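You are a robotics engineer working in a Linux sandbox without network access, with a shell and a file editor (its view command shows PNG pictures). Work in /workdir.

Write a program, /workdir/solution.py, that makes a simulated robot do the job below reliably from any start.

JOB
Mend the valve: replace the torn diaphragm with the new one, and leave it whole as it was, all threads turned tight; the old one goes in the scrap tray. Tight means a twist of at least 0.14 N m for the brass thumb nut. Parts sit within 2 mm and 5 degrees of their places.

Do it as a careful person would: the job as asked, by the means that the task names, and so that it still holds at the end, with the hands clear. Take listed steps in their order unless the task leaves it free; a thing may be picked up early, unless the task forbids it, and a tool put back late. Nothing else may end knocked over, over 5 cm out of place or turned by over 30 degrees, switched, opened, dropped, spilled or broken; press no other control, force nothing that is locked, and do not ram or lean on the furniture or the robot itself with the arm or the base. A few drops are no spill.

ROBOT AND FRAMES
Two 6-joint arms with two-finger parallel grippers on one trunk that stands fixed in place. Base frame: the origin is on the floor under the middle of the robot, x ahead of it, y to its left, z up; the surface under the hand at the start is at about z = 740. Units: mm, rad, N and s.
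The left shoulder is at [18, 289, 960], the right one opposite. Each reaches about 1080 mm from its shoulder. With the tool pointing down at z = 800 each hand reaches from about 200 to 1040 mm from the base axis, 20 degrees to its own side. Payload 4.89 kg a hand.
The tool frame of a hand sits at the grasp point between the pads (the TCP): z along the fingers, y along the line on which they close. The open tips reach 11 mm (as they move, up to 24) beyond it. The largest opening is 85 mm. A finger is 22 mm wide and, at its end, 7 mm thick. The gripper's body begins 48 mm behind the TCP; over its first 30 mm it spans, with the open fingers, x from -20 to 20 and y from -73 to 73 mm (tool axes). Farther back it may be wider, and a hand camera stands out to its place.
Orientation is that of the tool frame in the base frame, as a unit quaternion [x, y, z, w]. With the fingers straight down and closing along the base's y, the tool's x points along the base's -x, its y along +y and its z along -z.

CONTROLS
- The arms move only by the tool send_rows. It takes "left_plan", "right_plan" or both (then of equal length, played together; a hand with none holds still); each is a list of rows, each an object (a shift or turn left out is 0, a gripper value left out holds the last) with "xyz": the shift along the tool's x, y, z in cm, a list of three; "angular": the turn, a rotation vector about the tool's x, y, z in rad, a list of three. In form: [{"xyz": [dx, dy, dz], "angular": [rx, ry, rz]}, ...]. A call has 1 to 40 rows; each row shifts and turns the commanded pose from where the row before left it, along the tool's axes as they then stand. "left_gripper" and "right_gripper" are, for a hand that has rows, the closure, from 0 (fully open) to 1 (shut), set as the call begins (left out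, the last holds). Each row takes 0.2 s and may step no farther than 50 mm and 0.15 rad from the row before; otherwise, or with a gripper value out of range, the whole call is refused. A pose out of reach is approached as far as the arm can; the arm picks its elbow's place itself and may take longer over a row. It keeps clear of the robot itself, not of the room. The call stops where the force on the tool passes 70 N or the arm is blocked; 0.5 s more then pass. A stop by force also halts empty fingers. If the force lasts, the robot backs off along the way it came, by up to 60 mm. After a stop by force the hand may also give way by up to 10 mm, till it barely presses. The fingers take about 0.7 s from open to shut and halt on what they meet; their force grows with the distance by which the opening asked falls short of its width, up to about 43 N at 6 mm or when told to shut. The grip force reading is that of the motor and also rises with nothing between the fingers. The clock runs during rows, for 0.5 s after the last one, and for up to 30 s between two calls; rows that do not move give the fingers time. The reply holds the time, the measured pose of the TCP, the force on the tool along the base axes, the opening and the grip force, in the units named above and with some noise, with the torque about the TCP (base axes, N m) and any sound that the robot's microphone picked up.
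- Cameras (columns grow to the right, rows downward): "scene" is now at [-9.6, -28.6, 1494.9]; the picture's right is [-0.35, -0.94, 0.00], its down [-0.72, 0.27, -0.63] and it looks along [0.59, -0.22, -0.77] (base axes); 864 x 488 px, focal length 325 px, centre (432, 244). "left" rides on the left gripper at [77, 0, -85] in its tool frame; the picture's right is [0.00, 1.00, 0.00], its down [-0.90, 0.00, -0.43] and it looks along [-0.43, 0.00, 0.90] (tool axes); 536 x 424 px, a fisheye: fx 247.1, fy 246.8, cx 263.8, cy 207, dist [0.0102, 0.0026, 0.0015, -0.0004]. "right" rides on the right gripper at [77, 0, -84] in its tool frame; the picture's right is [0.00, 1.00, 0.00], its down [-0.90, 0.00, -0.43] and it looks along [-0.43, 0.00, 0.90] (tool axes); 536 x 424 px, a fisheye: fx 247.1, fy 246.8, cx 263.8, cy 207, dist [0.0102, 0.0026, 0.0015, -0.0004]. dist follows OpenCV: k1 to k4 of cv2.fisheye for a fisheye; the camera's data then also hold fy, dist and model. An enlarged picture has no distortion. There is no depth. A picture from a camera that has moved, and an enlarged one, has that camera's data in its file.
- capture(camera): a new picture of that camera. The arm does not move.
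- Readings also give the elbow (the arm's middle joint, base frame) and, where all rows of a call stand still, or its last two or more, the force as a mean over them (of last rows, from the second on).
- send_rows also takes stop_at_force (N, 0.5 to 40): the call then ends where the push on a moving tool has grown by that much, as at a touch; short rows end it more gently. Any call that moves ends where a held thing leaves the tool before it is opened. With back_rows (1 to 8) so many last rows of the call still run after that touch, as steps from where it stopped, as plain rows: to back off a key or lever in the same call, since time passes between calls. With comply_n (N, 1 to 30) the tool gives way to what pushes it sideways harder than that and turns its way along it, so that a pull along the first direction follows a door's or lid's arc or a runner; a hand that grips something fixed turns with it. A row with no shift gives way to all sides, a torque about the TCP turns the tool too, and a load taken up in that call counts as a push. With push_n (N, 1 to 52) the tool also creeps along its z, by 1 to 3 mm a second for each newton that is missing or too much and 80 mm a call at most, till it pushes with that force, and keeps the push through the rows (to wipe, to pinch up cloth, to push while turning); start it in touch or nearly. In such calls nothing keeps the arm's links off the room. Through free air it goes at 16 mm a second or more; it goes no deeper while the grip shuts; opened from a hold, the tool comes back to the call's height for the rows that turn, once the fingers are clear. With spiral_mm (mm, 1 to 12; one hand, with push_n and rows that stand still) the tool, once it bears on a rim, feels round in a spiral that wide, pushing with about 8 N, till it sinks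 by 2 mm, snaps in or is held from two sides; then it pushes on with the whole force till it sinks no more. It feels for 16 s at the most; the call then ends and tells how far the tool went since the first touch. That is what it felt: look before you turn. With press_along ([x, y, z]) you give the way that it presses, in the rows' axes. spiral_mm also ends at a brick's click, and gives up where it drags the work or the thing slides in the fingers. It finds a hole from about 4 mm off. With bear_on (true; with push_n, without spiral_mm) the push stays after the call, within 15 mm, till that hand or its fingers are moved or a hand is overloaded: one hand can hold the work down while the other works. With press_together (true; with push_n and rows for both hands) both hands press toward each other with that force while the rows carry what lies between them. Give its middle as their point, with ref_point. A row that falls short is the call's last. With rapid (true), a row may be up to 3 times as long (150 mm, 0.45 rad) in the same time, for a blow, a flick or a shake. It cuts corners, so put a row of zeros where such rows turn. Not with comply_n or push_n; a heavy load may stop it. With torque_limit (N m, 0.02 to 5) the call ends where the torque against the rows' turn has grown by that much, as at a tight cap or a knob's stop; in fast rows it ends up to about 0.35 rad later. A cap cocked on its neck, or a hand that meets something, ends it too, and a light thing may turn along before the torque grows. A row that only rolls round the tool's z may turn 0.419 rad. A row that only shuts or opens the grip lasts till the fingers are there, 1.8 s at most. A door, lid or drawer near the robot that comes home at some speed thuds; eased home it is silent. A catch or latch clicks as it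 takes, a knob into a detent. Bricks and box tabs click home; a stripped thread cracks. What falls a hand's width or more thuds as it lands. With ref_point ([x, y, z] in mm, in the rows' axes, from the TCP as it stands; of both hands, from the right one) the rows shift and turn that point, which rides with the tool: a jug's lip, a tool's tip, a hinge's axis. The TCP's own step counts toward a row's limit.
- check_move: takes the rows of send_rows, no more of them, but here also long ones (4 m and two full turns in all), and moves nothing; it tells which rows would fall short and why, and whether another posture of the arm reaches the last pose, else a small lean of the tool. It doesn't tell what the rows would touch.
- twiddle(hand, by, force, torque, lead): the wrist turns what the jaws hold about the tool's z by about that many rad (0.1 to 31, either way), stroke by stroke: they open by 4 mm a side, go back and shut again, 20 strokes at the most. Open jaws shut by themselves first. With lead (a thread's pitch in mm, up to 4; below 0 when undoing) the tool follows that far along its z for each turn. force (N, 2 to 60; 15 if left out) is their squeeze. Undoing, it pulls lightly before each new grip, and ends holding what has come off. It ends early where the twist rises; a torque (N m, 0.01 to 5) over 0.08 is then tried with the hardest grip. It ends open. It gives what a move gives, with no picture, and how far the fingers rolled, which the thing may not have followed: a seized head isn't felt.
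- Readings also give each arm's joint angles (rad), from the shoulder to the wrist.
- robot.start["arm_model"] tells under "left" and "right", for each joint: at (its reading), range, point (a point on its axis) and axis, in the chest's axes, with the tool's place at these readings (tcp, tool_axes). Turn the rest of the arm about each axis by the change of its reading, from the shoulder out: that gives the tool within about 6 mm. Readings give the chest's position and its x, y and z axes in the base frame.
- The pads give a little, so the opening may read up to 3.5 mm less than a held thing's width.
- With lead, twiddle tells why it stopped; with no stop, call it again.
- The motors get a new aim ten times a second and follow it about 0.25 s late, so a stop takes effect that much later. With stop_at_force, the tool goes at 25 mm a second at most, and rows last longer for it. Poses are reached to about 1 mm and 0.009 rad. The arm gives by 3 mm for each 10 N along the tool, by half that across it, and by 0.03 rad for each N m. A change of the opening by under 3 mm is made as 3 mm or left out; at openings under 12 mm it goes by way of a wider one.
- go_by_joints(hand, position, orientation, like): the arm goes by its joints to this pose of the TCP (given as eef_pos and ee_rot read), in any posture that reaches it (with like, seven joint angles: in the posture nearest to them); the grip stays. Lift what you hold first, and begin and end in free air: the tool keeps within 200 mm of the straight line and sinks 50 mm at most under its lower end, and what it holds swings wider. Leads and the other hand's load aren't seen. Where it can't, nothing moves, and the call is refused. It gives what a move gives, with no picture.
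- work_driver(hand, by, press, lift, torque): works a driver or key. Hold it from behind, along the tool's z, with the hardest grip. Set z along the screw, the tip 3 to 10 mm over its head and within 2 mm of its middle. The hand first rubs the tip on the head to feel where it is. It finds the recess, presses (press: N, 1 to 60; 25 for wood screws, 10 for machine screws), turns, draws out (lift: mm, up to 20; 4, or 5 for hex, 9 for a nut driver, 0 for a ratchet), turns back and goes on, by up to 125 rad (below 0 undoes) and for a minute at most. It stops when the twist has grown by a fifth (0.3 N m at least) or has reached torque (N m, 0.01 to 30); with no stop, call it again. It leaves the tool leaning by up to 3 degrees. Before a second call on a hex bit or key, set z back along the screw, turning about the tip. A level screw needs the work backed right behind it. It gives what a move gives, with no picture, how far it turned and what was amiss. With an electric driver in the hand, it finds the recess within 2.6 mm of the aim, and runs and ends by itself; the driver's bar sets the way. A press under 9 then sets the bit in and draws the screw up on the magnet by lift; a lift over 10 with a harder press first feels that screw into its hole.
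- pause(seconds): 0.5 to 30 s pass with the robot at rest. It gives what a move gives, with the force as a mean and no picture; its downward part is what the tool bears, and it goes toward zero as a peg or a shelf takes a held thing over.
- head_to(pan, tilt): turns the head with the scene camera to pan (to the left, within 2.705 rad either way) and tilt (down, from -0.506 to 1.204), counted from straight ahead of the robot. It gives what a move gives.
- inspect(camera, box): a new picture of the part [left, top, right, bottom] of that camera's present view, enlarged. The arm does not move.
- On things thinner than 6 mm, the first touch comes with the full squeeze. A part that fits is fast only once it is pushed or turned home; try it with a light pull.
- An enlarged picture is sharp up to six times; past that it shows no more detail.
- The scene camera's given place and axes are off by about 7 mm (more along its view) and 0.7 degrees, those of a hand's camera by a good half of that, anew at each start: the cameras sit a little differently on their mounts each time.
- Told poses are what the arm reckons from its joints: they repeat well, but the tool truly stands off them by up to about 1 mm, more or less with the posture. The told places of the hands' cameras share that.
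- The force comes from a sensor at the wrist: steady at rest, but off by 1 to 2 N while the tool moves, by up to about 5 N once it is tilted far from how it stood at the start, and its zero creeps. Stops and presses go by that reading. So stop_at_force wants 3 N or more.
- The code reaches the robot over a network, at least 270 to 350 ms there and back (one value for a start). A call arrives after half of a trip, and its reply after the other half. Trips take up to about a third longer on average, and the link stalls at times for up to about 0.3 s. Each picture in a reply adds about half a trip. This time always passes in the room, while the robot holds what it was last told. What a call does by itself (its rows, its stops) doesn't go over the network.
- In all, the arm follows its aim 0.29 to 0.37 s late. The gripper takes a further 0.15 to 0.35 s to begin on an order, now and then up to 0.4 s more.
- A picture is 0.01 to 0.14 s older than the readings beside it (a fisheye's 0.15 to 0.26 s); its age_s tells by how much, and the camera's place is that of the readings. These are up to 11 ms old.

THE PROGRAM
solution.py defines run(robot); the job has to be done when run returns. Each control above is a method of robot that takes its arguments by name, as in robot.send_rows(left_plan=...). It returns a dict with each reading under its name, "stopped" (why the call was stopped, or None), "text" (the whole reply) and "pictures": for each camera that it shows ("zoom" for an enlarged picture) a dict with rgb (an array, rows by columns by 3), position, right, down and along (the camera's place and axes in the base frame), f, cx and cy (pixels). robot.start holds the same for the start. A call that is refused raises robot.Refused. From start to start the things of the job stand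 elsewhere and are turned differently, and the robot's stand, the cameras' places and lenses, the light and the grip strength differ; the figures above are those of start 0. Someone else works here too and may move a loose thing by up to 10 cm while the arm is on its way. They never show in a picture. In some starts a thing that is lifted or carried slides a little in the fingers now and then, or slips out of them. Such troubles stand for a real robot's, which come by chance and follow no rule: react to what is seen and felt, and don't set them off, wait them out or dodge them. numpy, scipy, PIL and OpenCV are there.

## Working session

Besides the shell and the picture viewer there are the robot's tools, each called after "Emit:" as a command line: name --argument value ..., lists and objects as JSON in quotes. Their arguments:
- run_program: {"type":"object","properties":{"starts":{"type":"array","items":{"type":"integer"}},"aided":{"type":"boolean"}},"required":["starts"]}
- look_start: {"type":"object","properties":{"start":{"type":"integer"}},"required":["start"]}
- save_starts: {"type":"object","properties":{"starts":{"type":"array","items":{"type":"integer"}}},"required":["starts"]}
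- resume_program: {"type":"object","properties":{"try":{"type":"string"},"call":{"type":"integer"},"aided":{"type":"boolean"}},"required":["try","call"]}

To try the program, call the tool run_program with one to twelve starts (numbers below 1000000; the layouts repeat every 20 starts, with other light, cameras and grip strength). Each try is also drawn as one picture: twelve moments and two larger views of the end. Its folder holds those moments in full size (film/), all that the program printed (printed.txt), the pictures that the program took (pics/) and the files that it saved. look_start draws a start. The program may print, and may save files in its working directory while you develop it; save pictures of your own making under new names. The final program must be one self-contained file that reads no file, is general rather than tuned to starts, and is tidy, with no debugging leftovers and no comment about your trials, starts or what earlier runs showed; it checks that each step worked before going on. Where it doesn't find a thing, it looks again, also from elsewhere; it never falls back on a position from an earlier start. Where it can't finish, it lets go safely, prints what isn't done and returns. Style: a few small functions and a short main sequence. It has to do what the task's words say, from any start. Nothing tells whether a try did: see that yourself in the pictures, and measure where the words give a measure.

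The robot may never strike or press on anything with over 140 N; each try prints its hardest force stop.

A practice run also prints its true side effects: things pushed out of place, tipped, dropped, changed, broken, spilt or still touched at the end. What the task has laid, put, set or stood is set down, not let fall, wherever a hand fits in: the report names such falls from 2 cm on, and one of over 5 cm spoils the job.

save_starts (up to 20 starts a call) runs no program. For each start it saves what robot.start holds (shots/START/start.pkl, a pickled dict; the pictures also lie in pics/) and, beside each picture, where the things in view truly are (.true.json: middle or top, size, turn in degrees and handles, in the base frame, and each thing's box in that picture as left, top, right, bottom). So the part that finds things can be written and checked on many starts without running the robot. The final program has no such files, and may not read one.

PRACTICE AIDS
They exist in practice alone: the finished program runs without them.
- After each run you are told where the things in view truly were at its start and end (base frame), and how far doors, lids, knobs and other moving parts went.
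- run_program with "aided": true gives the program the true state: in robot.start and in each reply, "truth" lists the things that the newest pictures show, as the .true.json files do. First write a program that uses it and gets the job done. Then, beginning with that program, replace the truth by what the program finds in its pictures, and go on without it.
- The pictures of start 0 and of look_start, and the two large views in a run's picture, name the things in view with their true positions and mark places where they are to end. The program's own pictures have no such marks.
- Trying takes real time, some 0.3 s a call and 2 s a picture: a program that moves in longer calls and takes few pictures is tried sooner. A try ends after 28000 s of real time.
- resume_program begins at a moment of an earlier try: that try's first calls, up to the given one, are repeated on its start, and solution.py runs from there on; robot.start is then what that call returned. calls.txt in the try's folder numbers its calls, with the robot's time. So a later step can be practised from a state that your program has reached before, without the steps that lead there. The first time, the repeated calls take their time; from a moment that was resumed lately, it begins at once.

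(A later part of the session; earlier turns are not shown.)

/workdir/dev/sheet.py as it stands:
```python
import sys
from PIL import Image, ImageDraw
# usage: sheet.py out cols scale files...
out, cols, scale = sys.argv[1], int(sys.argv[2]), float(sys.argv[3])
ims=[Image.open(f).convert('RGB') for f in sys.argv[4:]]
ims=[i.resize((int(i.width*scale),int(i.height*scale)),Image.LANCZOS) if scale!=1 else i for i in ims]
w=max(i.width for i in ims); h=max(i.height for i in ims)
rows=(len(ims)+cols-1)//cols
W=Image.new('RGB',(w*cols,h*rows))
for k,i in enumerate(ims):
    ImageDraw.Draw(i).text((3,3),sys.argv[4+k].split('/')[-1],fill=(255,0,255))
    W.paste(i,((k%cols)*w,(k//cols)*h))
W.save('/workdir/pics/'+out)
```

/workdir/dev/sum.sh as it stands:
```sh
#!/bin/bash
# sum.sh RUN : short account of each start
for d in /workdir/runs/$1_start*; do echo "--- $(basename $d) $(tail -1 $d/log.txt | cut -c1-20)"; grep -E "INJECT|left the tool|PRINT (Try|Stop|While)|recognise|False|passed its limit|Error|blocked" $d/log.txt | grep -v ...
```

Emit:
run_program --starts '[120,121,122,125,129,131,135,136,137,138]' --aided true

```text
start 120: the program ran to its end; ended at 1455 s after 662 calls; force stops 0; side effects: none; picture: runs/028_start120/film.png
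truly, at the start (base frame, mm): new diaphragm middle [648.0, 33.0, 747.0], turned 39.0 degrees; guide plate middle [570.0, -50.0, 816.0], turned -90.0 degrees; air cylinder middle [570.0, -56.0, 837.0], turned -90.0 degrees; valve cover middle [570.0, -50.0, 862.0], turned -90.0 degrees; brass thumb nut middle [551.0, -31.0, 879.0], turned -90.0 degrees; brass thumb nut middle [589.0, -69.0, 879.0], turned -90.0 degrees; scrap top [620.0, -350.0, 744.0], turned -90.0 degrees; scrap tray middle [620.0, -350.0, 757.0], turned -90.0 degrees
truly, at the end (base frame, mm): guide plate middle [570.0, -50.0, 816.0], turned -90.0 degrees; air cylinder middle [571.0, -56.0, 837.0], turned -90.0 degrees; valve cover middle [570.0, -51.0, 862.0], turned -90.0 degrees; brass thumb nut middle [551.0, -31.0, 879.0], turned 21.0 degrees; brass thumb nut middle [589.0, -69.0, 879.0], turned 18.0 degrees; torn diaphragm middle [621.0, -350.0, 751.0], turned -90.0 degrees; scrap top [620.0, -350.0, 744.0], turned -90.0 degrees
The valve is mended.

start 121: the program ran to its end; ended at 1382 s after 649 calls; force stops 0; side effects: none; picture: runs/028_start121/film.png
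truly, at the start (base frame, mm): new diaphragm middle [673.0, 139.0, 747.0], turned 79.0 degrees; guide plate middle [770.0, 50.0, 816.0], turned -90.0 degrees; air cylinder middle [770.0, 44.0, 837.0], turned -90.0 degrees; valve cover middle [770.0, 50.0, 862.0], turned -90.0 degrees; brass thumb nut middle [751.0, 69.0, 879.0], turned -90.0 degrees; brass thumb nut middle [789.0, 31.0, 879.0], turned -90.0 degrees; scrap top [820.0, -250.0, 744.0], turned -90.0 degrees
truly, at the end (base frame, mm): new diaphragm middle [673.0, 139.0, 747.0], turned 79.0 degrees; brass thrust pad middle [610.0, 170.0, 747.0], turned -97.0 degrees; guide plate middle [710.0, -129.0, 746.0], turned -90.0 degrees; air cylinder middle [590.0, -36.0, 755.0], turned -90.0 degrees; valve piston middle [591.0, -31.0, 761.0], turned -90.0 degrees; stroke sleeve middle [591.0, -31.0, 768.0], turned -90.0 degrees; valve cover middle [590.0, 90.0, 750.0], turned -90.0 degrees; brass thumb nut middle [651.0, 30.0, 747.0], turned -98.0 degrees; brass thumb nut middle [690.0, -50.0, 747.0], turned -65.0 degrees; torn diaphragm middle [770.0, 50.0, 814.0], turned -89.0 degrees; scrap top [820.0, -250.0, 744.0], turned -90.0 degrees
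Stopped: the torn diaphragm is nowhere to be seen.

start 122: the program ran to its end; ended at 986 s after 395 calls; force stops 0; side effects: none; picture: runs/028_start122/film.png
truly, at the start (base frame, mm): new diaphragm middle [530.0, 147.0, 747.0], turned 53.0 degrees; guide plate middle [620.0, -50.0, 816.0], turned -90.0 degrees; air cylinder middle [620.0, -56.0, 837.0], turned -90.0 degrees; valve cover middle [620.0, -50.0, 862.0], turned -90.0 degrees; brass thumb nut middle [601.0, -31.0, 879.0], turned -90.0 degrees; brass thumb nut middle [639.0, -69.0, 879.0], turned -90.0 degrees; scrap top [670.0, -350.0, 744.0], turned -90.0 degrees; scrap tray middle [670.0, -350.0, 757.0], turned -90.0 degrees
truly, at the end (base frame, mm): new diaphragm middle [530.0, 147.0, 747.0], turned 53.0 degrees; brass thrust pad middle [620.0, -50.0, 817.0], turned -90.0 degrees; guide plate middle [620.0, -50.0, 816.0], turned -90.0 degrees; air cylinder middle [429.0, -88.0, 768.0], turned -103.0 degrees; valve piston middle [443.0, -83.0, 755.0], turned -80.0 degrees; valve cover middle [559.0, -190.0, 750.0], turned -90.0 degrees; brass thumb nut middle [461.0, -62.0, 750.0], turned -160.0 degrees; brass thumb nut middle [500.0, -10.0, 747.0], turned -81.0 degrees; torn diaphragm middle [620.0, -50.0, 814.0], turned -90.0 degrees; scrap top [670.0, -350.0, 744.0], turned -90.0 degrees
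Stopped: the stroke sleeve is nowhere to be seen.

start 125: the program ran to its end; ended at 1428 s after 681 calls; force stops 0; side effects: none; picture: runs/028_start125/film.png
truly, at the start (base frame, mm): new diaphragm middle [672.0, 147.0, 747.0], turned -167.0 degrees; guide plate middle [670.0, 0.0, 816.0], turned -90.0 degrees; air cylinder middle [670.0, -6.0, 837.0], turned -90.0 degrees; valve cover middle [670.0, 0.0, 862.0], turned -90.0 degrees; brass thumb nut middle [651.0, 19.0, 879.0], turned -90.0 degrees; brass thumb nut middle [689.0, -19.0, 879.0], turned -90.0 degrees; scrap top [720.0, -300.0, 744.0], turned -90.0 degrees; scrap tray middle [720.0, -300.0, 757.0], turned -90.0 degrees
truly, at the end (base frame, mm): guide plate middle [670.0, -1.0, 816.0], turned -90.0 degrees; air cylinder middle [670.0, -5.0, 837.0], turned -90.0 degrees; valve cover middle [670.0, 0.0, 862.0], turned -90.0 degrees; brass thumb nut middle [651.0, 19.0, 879.0], turned 146.0 degrees; brass thumb nut middle [689.0, -19.0, 879.0], turned 36.0 degrees; torn diaphragm middle [719.0, -300.0, 751.0], turned -90.0 degrees; scrap top [720.0, -300.0, 744.0], turned -90.0 degrees
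The valve is mended.

start 129: the program ran to its end; ended at 1591 s after 718 calls; force stops 0; side effects: none; picture: runs/028_start129/film.png
truly, at the start (base frame, mm): new diaphragm middle [672.0, 185.0, 747.0], turned -120.0 degrees; guide plate middle [720.0, 50.0, 816.0], turned -90.0 degrees; air cylinder middle [720.0, 44.0, 837.0], turned -90.0 degrees; valve cover middle [720.0, 50.0, 862.0], turned -90.0 degrees; brass thumb nut middle [701.0, 69.0, 879.0], turned -90.0 degrees; brass thumb nut middle [739.0, 31.0, 879.0], turned -90.0 degrees; scrap top [770.0, -250.0, 744.0], turned -90.0 degrees; scrap tray middle [770.0, -250.0, 757.0], turned -90.0 degrees
truly, at the end (base frame, mm): guide plate middle [720.0, 50.0, 816.0], turned -90.0 degrees; air cylinder middle [720.0, 44.0, 837.0], turned -90.0 degrees; valve cover middle [720.0, 49.0, 862.0], turned -90.0 degrees; brass thumb nut middle [701.0, 69.0, 879.0], turned 93.0 degrees; brass thumb nut middle [739.0, 31.0, 879.0], turned 55.0 degrees; torn diaphragm middle [770.0, -251.0, 751.0], turned -75.0 degrees; scrap top [770.0, -250.0, 744.0], turned -90.0 degrees
The valve is mended.

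start 131: the program ran to its end; ended at 1938 s after 784 calls; force stops 0; side effects: none; picture: runs/028_start131/film.png
truly, at the start (base frame, mm): new diaphragm middle [654.0, 279.0, 747.0], turned 37.0 degrees; guide plate middle [670.0, 150.0, 816.0], turned -90.0 degrees; air cylinder middle [670.0, 144.0, 837.0], turned -90.0 degrees; valve cover middle [670.0, 150.0, 862.0], turned -90.0 degrees; brass thumb nut middle [651.0, 169.0, 879.0], turned -90.0 degrees; brass thumb nut middle [689.0, 131.0, 879.0], turned -90.0 degrees; scrap top [720.0, -150.0, 744.0], turned -90.0 degrees; scrap tray middle [720.0, -150.0, 757.0], turned -90.0 degrees
truly, at the end (base frame, mm): new diaphragm middle [670.0, 151.0, 814.0], turned 39.0 degrees; brass thrust pad middle [605.0, -48.0, 753.0], turned -179.0 degrees; guide plate middle [470.0, 150.0, 746.0], turned -90.0 degrees; air cylinder middle [531.0, 284.0, 755.0], turned -90.0 degrees; stroke sleeve middle [530.0, 290.0, 768.0], turned -90.0 degrees; valve cover middle [549.0, 30.0, 750.0], turned -90.0 degrees; brass thumb nut middle [551.0, 130.0, 747.0], turned -102.0 degrees; brass thumb nut middle [550.0, 191.0, 747.0], turned -124.0 degrees; torn diaphragm middle [720.0, -149.0, 751.0], turned -89.0 degrees; scrap top [720.0, -150.0, 744.0], turned -90.0 degrees
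Stopped: the thrust pad does not get to its place.

start 135: the program ran to its end; ended at 1640 s after 767 calls; force stops 0; side effects: none; picture: runs/028_start135/film.png
truly, at the start (base frame, mm): new diaphragm middle [609.0, 109.0, 747.0], turned -36.0 degrees; guide plate middle [720.0, 50.0, 816.0], turned -90.0 degrees; air cylinder middle [720.0, 44.0, 837.0], turned -90.0 degrees; valve cover middle [720.0, 50.0, 862.0], turned -90.0 degrees; brass thumb nut middle [701.0, 69.0, 879.0], turned -90.0 degrees; brass thumb nut middle [739.0, 31.0, 879.0], turned -90.0 degrees; scrap top [770.0, -250.0, 744.0], turned -90.0 degrees
truly, at the end (base frame, mm): guide plate middle [720.0, 49.0, 816.0], turned -90.0 degrees; air cylinder middle [721.0, 44.0, 837.0], turned -90.0 degrees; valve cover middle [720.0, 50.0, 862.0], turned -90.0 degrees; brass thumb nut middle [701.0, 69.0, 879.0], turned 95.0 degrees; brass thumb nut middle [739.0, 31.0, 879.0], turned 102.0 degrees; torn diaphragm middle [769.0, -249.0, 751.0], turned -89.0 degrees; scrap top [770.0, -250.0, 744.0], turned -90.0 degrees
The valve is mended.

start 136: the program ran to its end; ended at 1435 s after 702 calls; force stops 0; side effects: none; picture: runs/028_start136/film.png
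truly, at the start (base frame, mm): new diaphragm middle [543.0, 153.0, 747.0], turned -70.0 degrees; guide plate middle [620.0, 0.0, 816.0], turned -90.0 degrees; air cylinder middle [620.0, -6.0, 837.0], turned -90.0 degrees; valve cover middle [620.0, 0.0, 862.0], turned -90.0 degrees; brass thumb nut middle [601.0, 19.0, 879.0], turned -90.0 degrees; brass thumb nut middle [639.0, -19.0, 879.0], turned -90.0 degrees; scrap top [670.0, -300.0, 744.0], turned -90.0 degrees; scrap tray middle [670.0, -300.0, 757.0], turned -90.0 degrees
truly, at the end (base frame, mm): guide plate middle [620.0, 1.0, 816.0], turned -90.0 degrees; air cylinder middle [621.0, -6.0, 837.0], turned -90.0 degrees; valve cover middle [619.0, 0.0, 862.0], turned -90.0 degrees; brass thumb nut middle [601.0, 19.0, 879.0], turned 10.0 degrees; brass thumb nut middle [639.0, -19.0, 879.0], turned 38.0 degrees; torn diaphragm middle [668.0, -300.0, 751.0], turned -90.0 degrees; scrap top [670.0, -300.0, 744.0], turned -90.0 degrees
The valve is mended.

start 137: the program ran to its end; ended at 1670 s after 800 calls; force stops 0; side effects: none; picture: runs/028_start137/film.png
truly, at the start (base frame, mm): new diaphragm middle [735.0, -40.0, 747.0], turned -40.0 degrees; guide plate middle [620.0, 0.0, 816.0], turned -90.0 degrees; air cylinder middle [620.0, -6.0, 837.0], turned -90.0 degrees; valve cover middle [620.0, 0.0, 862.0], turned -90.0 degrees; brass thumb nut middle [601.0, 19.0, 879.0], turned -90.0 degrees; brass thumb nut middle [639.0, -19.0, 879.0], turned -90.0 degrees; scrap top [670.0, -300.0, 744.0], turned -90.0 degrees; scrap tray middle [670.0, -300.0, 757.0], turned -90.0 degrees
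truly, at the end (base frame, mm): guide plate middle [620.0, 0.0, 816.0], turned -90.0 degrees; air cylinder middle [621.0, -5.0, 837.0], turned -90.0 degrees; valve cover middle [620.0, 0.0, 862.0], turned -89.0 degrees; brass thumb nut middle [601.0, 19.0, 879.0], turned -30.0 degrees; brass thumb nut middle [639.0, -19.0, 879.0], turned 12.0 degrees; torn diaphragm middle [671.0, -300.0, 751.0], turned -87.0 degrees; scrap top [670.0, -300.0, 744.0], turned -90.0 degrees
The valve is mended.

start 138: the program ran to its end; ended at 1544 s after 763 calls; force stops 0; side effects: none; picture: runs/028_start138/film.png
truly, at the start (base frame, mm): new diaphragm middle [647.0, 279.0, 747.0], turned 115.0 degrees; guide plate middle [720.0, 100.0, 816.0], turned -90.0 degrees; air cylinder middle [720.0, 94.0, 837.0], turned -90.0 degrees; valve cover middle [720.0, 100.0, 862.0], turned -90.0 degrees; brass thumb nut middle [701.0, 119.0, 879.0], turned -90.0 degrees; brass thumb nut middle [739.0, 81.0, 879.0], turned -90.0 degrees; scrap top [770.0, -200.0, 744.0], turned -90.0 degrees; scrap tray middle [770.0, -200.0, 757.0], turned -90.0 degrees
truly, at the end (base frame, mm): guide plate middle [721.0, 99.0, 816.0], turned -90.0 degrees; air cylinder middle [721.0, 94.0, 837.0], turned -90.0 degrees; valve cover middle [720.0, 99.0, 862.0], turned -90.0 degrees; brass thumb nut middle [701.0, 119.0, 879.0], turned -19.0 degrees; brass thumb nut middle [739.0, 81.0, 879.0], turned 25.0 degrees; torn diaphragm middle [770.0, -199.0, 751.0], turned -90.0 degrees; scrap top [770.0, -200.0, 744.0], turned -90.0 degrees
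The valve is mended.
```

```bash
cd /workdir; dev/sum.sh 028 120 11
```

```text
--- 028_start120 [ 662  1455s  1727r]
[ 235] INJECT drop air cylinder [-60.08 139.54 114.21]
[ 250] recognise air cylinder [511.04 89.79 757.94] None agree [0.17 0.52] ov34
[ 268] recognise air cylinder [458.09 84.73 758.26] tilt 0.1 | err [-0.2 -0.49 0.05] tilt 0 agree [0.87 0.84] ov37
[ 343] confirm new diaphragm 1 tilt 0.0 | err [-51.24 23.97 -0.47] tilt 0 False agree [0.03 0. ] ov50
[ 343] PRINT Trying again: the new diaphragm is not where it was.
[ 356] recognise new diaphragm [647.88 32.97 746.53] None agree [0.28 0.72] ov53
[ 374] recognise new diaphragm [684.95 9.22 751.46] tilt 0.2 | err [-0.31 -0.09 -0.43] tilt 0 agree [0.84 0.95] ov56
--- 028_start121 [ 649  1382s  1467r]
[ 179] INJECT drop back thumb nut [ 18.8 -18.85 166.61]
[ 194] recognise back thumb nut [788.43 31.4 889.42] tilt 0.5 | err [-0.49 0.35 0.34] tilt 0 agree [0.92 0.99] ov28
[ 294] INJECT drop thrust pad [ -0.32 0.24 126.5 ]
[ 309] recognise thrust pad [769.42 50.39 829.91] tilt 0.5 | err [-0.35 1.04 -0.11] tilt 0 agree [0.89 1. ] ov46
[ 317] call send_rows left [769.7 50.7 906. ] F [0.0, 0.4, -0.4] o 19.2 stopped in row 15 (left hand): the held thing le
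[ 330] recognise thrust pad [769.68 50.74 828.69] tilt 0.5 | err [-0.07 0.86 -0.01] tilt 0 agree [0.91 1. ] ov50
[ 359] INJECT drop torn diaphragm [ 1.3 -0.64 121.35]
[ 375] recognise torn diaphragm [770.73 49.21 819.06] None agree [0.6 1. ] ov57
[ 394] recognise torn diaphragm [778.78 33.02 776.45] None agree [0.65 1. ] ov60
[ 407] recognise torn diaphragm [765.7 55.46 821.87] None agree [0.64 1. ] ov63
[ 420] recognise torn diaphragm [784.43 18.08 758.65] None agree [0. 0.] ov66
--- 028_start122 [ 395   985s  1207r]
[ 204] INJECT drop cover [ 0.03 -0.17 126.85]
[ 219] recognise cover [619.95 -50.92 878.83] tilt 0.3 | err [-0.31 -0.14 0.2 ] tilt 0 agree [0.94 0.88] ov31
[ 247] INJECT drop air cylinder [ 0.29 -0.08 131.3 ]
[ 262] recognise air cylinder [620.26 -50.46 842.18] tilt 0.0 | err [-0.69 -0.59 0.16] tilt 0 agree [0.85 0.86] ov38
[ 269] INJECT drop air cylinder [ -0.2 0.18 118.97]
[ 284] recognise air cylinder [618.4 -50.18 840.95] tilt 0.0 | err [ 0.03 -0.84 0.5 ] tilt 0 agree [0.83 0.84] ov42
[ 293] INJECT drop air cylinder [-17.46 -7.56 167.81]
[ 308] recognise air cylinder [566.33 -73.91 764.99] None agree [0.35 0.6 ] ov46
[ 327] recognise air cylinder [623.55 -5.32 763.41] None agree [0.28 0.76] ov49
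[ 340] recognise air cylinder [420.41 -79.99 759.72] tilt 147.4 | err [ 0.24 -0.29 -0.14] tilt 147 agree [0.95 0.92] ov5
[ 348] confirm stroke sleeve 2 tilt 147.4 False agree [0. 0.] ov54
--- 028_start125 [ 681  1428s  1706r]
[ 120] INJECT drop front thumb nut [-19.25 18.9 156.81]
[ 135] recognise front thumb nut [651.19 19. 888.83] tilt 0.5 | err [0.46 0.18 0.22] tilt 0 agree [0.98 1. ] ov25
[ 145] INJECT drop front thumb nut [-19.36 19.03 167.8 ]
[ 160] recognise front thumb nut [651.08 19.03 888.81] tilt 0.3 | err [0.45 0.1 0.07] tilt 0 agree [0.94 1. ] ov29
[ 421] INJECT drop guide plate [-158.36 -98.63 106. ]
[ 436] recognise guide plate [511.97 -98.63 747.81] tilt 0.3 | err [0.62 0.36 0.11] tilt 0 agree [0.85 0.95] ov65
--- 028_start129 [ 718  1591s  1862r]
[ 126] INJECT drop front thumb nut [-119.87 -19.42 28.27]
[ 141] recognise front thumb nut [600.8 30.32 750.28] tilt 0.4 | err [-0.69 -0.28 1.06] tilt 0 agree [0.95 0.97] ov26
[ 257] INJECT drop guide plate [ 0.03 0.04 114.1 ]
[ 272] recognise guide plate [719.25 47.76 832.11] tilt 0.1 | err [ 0.02 -0.52 0.38] tilt 0 agree [0.78 1. ] ov41
[ 325] confirm scrap tray 1 tilt 0.0 | err [1.54 0.25 0.5 ] tilt 0 False agree [0.39 0.82] ov49
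[ 351] confirm new diaphragm 1 tilt 0.0 | err [-36.45 -87.4 -0.09] tilt 0 False agree [0. 0.] ov55
[ 351] PRINT Trying again: the new diaphragm is not where it was.
[ 364] recognise new diaphragm [671.49 184.16 746.91] None agree [0.02 0. ] ov58
[ 382] recognise new diaphragm [709.03 266.01 751.47] tilt 0.6 | err [-0.46 -0.18 0.49] tilt 0 agree [0.86 0.94] ov61
[ 441] INJECT drop guide plate [-139.03 119.24 21.5 ]
[ 456] recognise guide plate [580.59 168.5 747.21] tilt 0.3 | err [ 0.12 -0.67 0.64] tilt 0 agree [0.89 0.91] ov73
--- 028_start131 [ 784  1938s  2295r]
[ 197] INJECT drop back thumb nut [-119.57 40.62 42.8 ]
[ 212] recognise back thumb nut [550.08 190.55 749.04] tilt 0.1 | err [ 0.34 -0.47 0.8 ] tilt 0 agree [0.98 0.78] ov29
[ 227] INJECT drop cover [ -59.58 -139.96 24.78]
[ 230] PRINT Trying again: the cover does not come to rest where it should.
[ 307] INJECT drop thrust pad [ -59.17 -200.63 45.35]
[ 322] recognise thrust pad [610.69 -50.5 748.09] tilt 0.5 | err [-0.65 -0.47 1.17] tilt 180 agree [0.96 0.98] ov46
[ 331] call send_rows right [689. 29.2 916.8] F [-0.5, 0.3, 0.0] o 4.7 stopped in row 7 (right hand): the held thing lef
[ 345] recognise torn diaphragm [688.2 29.5 748.79] tilt 1.0 | err [-0.02 0.21 0.27] tilt 0 agree [0.93 0.95] ov50
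[ 353] INJECT drop torn diaphragm [ 12.94 -85.74 16.44]
[ 370] recognise torn diaphragm [682.82 64.32 748.78] tilt 0.3 | err [-0.14 0.21 -0.12] tilt 0 agree [0.95 0.95] ov54
[ 378] INJECT drop torn diaphragm [ 11.98 -85.02 12.24]
--- 028_start135 [ 767  1640s  1890r]
[ 199] INJECT drop cover [ -0.04 0.06 141.95]
[ 214] recognise cover [720.48 49.45 879.45] tilt 0.1 | err [ 0.53 -0.25 1.19] tilt 0 agree [0.96 0.85] ov31
[ 221] INJECT drop cover [ 0.08 0.23 137.28]
[ 236] recognise cover [720.71 49.62 880.09] tilt 0.0 | err [ 0.33 -0.79 0.91] tilt 0 agree [0.95 0.84] ov35
[ 315] call send_rows left [720.2 49.4 879.8] F [0.3, -0.6, 0.5] o 18.9 stopped in row 9 (left hand): the held thing lef
[ 328] recognise thrust pad [720.15 49.47 830.5 ] tilt 0.3 | err [ 0.66 -0.44 0.59] tilt 0 agree [0.93 0.98] ov50
[ 378] PRINT Trying again: the fingers missed the new diaphragm.
[ 391] recognise new diaphragm [609.75 108.64 747.68] None agree [0.13 0.28] ov61
[ 410] recognise new diaphragm [556.99 154.9 751.68] tilt 0.8 | err [ 0.5 -0.78 0.65] tilt 0 agree [0.9 0.97] ov64
[ 417] INJECT drop new diaphragm [-167.44 105.28 16.85]
[ 432] recognise new diaphragm [552.99 154.58 749.25] tilt 0.4 | err [0.21 0.1 0.74] tilt 0 agree [0.88 0.98] ov68
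--- 028_start136 [ 702  1434s  1701r]
[ 125] INJECT drop front thumb nut [-19.34 18.13 162.8 ]
[ 140] recognise front thumb nut [601.38 17.49 890.49] tilt 90.1 | err [ 0.84 -0.95 0.4 ] tilt 90 agree [0.93 0.96] ov25
[ 281] INJECT drop guide plate [ 0.06 -0.19 110.4 ]
[ 296] recognise guide plate [620.38 -0.73 832.19] tilt 0.2 | err [ 0.3 -0.1 0.06] tilt 0 agree [0.88 0.99] ov43
[ 324] INJECT drop thrust pad [ -0.72 0.21 130.2 ]
[ 339] recognise thrust pad [619.81 -0.51 830.69] tilt 0.1 | err [-0.08 -0.83 -0.08] tilt 0 agree [0.93 0.98] ov50
[ 391] INJECT drop new diaphragm [-51.58 102.59 152.63]
[ 407] recognise new diaphragm [586.33 67.84 757.62] tilt 0.4 | err [-0.2 -0.57 -0.3 ] tilt 0 agree [0.89 0.97] ov61
--- 028_start137 [ 800  1670s  1962r]
[ 87] recognise new diaphragm [623.83 14.89 878. ] None agree [0.17 0.59] ov24
[ 100] recognise new diaphragm [588.49 28.59 760.09] None agree [0.42 0.35] ov27
[ 114] recognise new diaphragm [619.77 0.51 814.19] None agree [0.26 0.28] ov30
[ 130] recognise new diaphragm [730.83 -37.07 748.69] tilt 1.4 | err [ 0.06 1.01 -0.2 ] tilt 0 agree [0.82 0.98] ov33
[ 254] INJECT drop back thumb nut [ 19.07 -19. 162.8 ]
[ 269] recognise back thumb nut [638.85 -18.39 890.84] tilt 0.4 | err [-0.41 0.56 0.61] tilt 0 agree [0.85 0.98] ov40
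[ 279] INJECT drop back thumb nut [ 18.77 -19.05 157.4 ]
[ 294] recognise back thumb nut [638.65 -18.63 889.94] tilt 0.3 | err [-0.29 0.55 0.36] tilt 0 agree [0.95 1. ] ov44
[ 416] INJECT drop torn diaphragm [ 2.04 1.32 103.15]
[ 432] recognise torn diaphragm [621.52 1.78 818.99] tilt 4.8 | err [-0.06 0.45 -0.59] tilt 6 agree [0.96 0.92] ov65
[ 515] INJECT drop guide plate [-160.28 -99.78 20.5 ]
--- 028_start138 [ 763  1544s  1767r]
[ 322] INJECT drop new diaphragm [-72.79 178.98 10.88]
[ 337] recognise new diaphragm [647.3 278.54 749.39] tilt 0.2 | err [ 0.17 -0.48 -0.39] tilt 0 agree [0.87 0.92] ov49
[ 370] INJECT drop thrust pad [-80.53 98.63 16.3 ]
[ 385] recognise thrust pad [639.65 198.4 748.31] tilt 0.1 | err [ 0.24 -0.6 -0.29] tilt 0 agree [0.96 0.89] ov57
[ 392] INJECT drop thrust pad [-82.21 98. 16.7 ]
[ 407] recognise thrust pad [638.18 197.56 748.81] tilt 0.1 | err [ 0.51 -0.1 -0.09] tilt 0 agree [0.93 0.91] ov61
[ 414] INJECT drop thrust pad [-82.81 100.81 11.6 ]
[ 429] recognise thrust pad [637.58 200.58 749.51] tilt 0.0 | err [ 0.11 -0.41 -0.47] tilt 0 agree [0.93 0.9 ] ov65
[ 552] INJECT drop front thumb nut [-120.51 -19.31 22.2 ]
[ 567] recognise front thumb nut [600.77 80.16 749.91] None agree [0.02 0. ] ov87
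[ 586] recognise front thumb nut [545.61 84.78 750.39] tilt 90.2 | err [ 0.76 -0.14 0.53] tilt 90 agree [0.93 0.82] ov90
```

```bash
cd /workdir && awk '/grasp thrust pad/{n++} n>=2' runs/028_start131/log.txt | grep -E "thrust|PRINT" | sed -E 's/ +/ /g; s/ [0-9]+s [0-9]+r\]/]/' | cut -c1-170 | head -24; python3 dev/sheet.py a.png 4 0.6 runs/028_start121/ov_05[567]* runs/028_start129/ov_049* runs/028_start131/ov_04[456]* runs/028_start122/ov_050*
```

```text
[ 465] grasp thrust pad left [633.35 -19.47 767.81] [-30. 0. 0.] 26
[ 470] confirm thrust pad 1 at [633.21 -19.43 748.17] tilt 0.0 yaw -0.9 | err [-0.79 -0.43 1.17] tilt 180 yaw 35.0 True agree [0.99 0.93] ov71
[ 472] take thrust pad [ 0.01 -0. 19.73] lean -0.4 o 24.1
[ 478] hold thrust pad [-0.7 -0. 20.59] lean -0.0 err [-0.16 -0.13 0.67] tilt 179 yaw 52.0 True agree [0.94 0.69] ov72
[ 484] insert raised the thrust pad does not go into its seat
[ 484] PRINT Trying again: the thrust pad does not go into its seat.
[ 490] hold thrust pad [-0.79 -0. 20.55] lean 0.2 err [-0.07 0.07 -0.36] tilt 180 yaw 51.0 True agree [0.96 0.68] ov73
[ 492] lower thrust pad -0.21 xy [0.41 0.14] F [ 0.3 -0.9 0.3]
[ 497] confirm thrust pad 1 at [609.77 -50.21 747.44] tilt 0.0 yaw 12.6 | err [-0.23 -0.21 0.44] tilt 180 yaw 51.0 True agree [0.94 0.93] ov74
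[ 497] grasp thrust pad left [609.77 -50.21 767.08] [-30. 0. 0.] 26
[ 501] confirm thrust pad 1 at [609.63 -50.51 747.44] tilt 0.0 yaw -1.1 | err [-0.37 -0.51 0.44] tilt 180 yaw 51.0 True agree [0.97 0.91] ov75
[ 503] take thrust pad [ 0.4 -0. 19.36] lean -0.3 o 25.6
[ 504] INJECT drop thrust pad [ -60.26 -200.01 17.2 ]
[ 506] PRINT Trying again: the thrust pad slipped out of the fingers.
[ 519] recognise thrust pad [609.61 -49.99 749.54] at [609.47 -50.18 747.48] tilt 0.3 yaw -107.4 | err [-0.53 -0.18 0.48] tilt 180 yaw 47.0 agree [0.97 0.96] ov78
[ 519] grasp thrust pad left [609.47 -50.18 767.12] [-30. 0. 0.] 26
[ 523] confirm thrust pad 1 at [609.48 -50.21 747.48] tilt 0.0 yaw -1.0 | err [-0.52 -0.21 0.48] tilt 180 yaw 47.0 True agree [0.97 0.95] ov79
[ 525] take thrust pad [-0.05 -0. 20.12] lean -0.0 o 25.2
[ 526] INJECT drop thrust pad [ -60.29 -199.62 16.04]
[ 528] PRINT Trying again: the thrust pad slipped out of the fingers.
[ 541] recognise thrust pad [609.49 -49.95 749.18] at [609.24 -50.2 747.71] tilt 0.8 yaw 42.5 agree [0.97 0.95] ov82
[ 541] grasp thrust pad left [609.24 -50.2 767.35] [-30. 0. 0.] 26
[ 545] confirm thrust pad 1 at [609.06 -50.12 747.71] tilt 0.0 yaw -0.9 True agree [0.98 0.97] ov83
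[ 547] take thrust pad [ 0.28 -0. 19.49] lean -0.3 o 24.1
```

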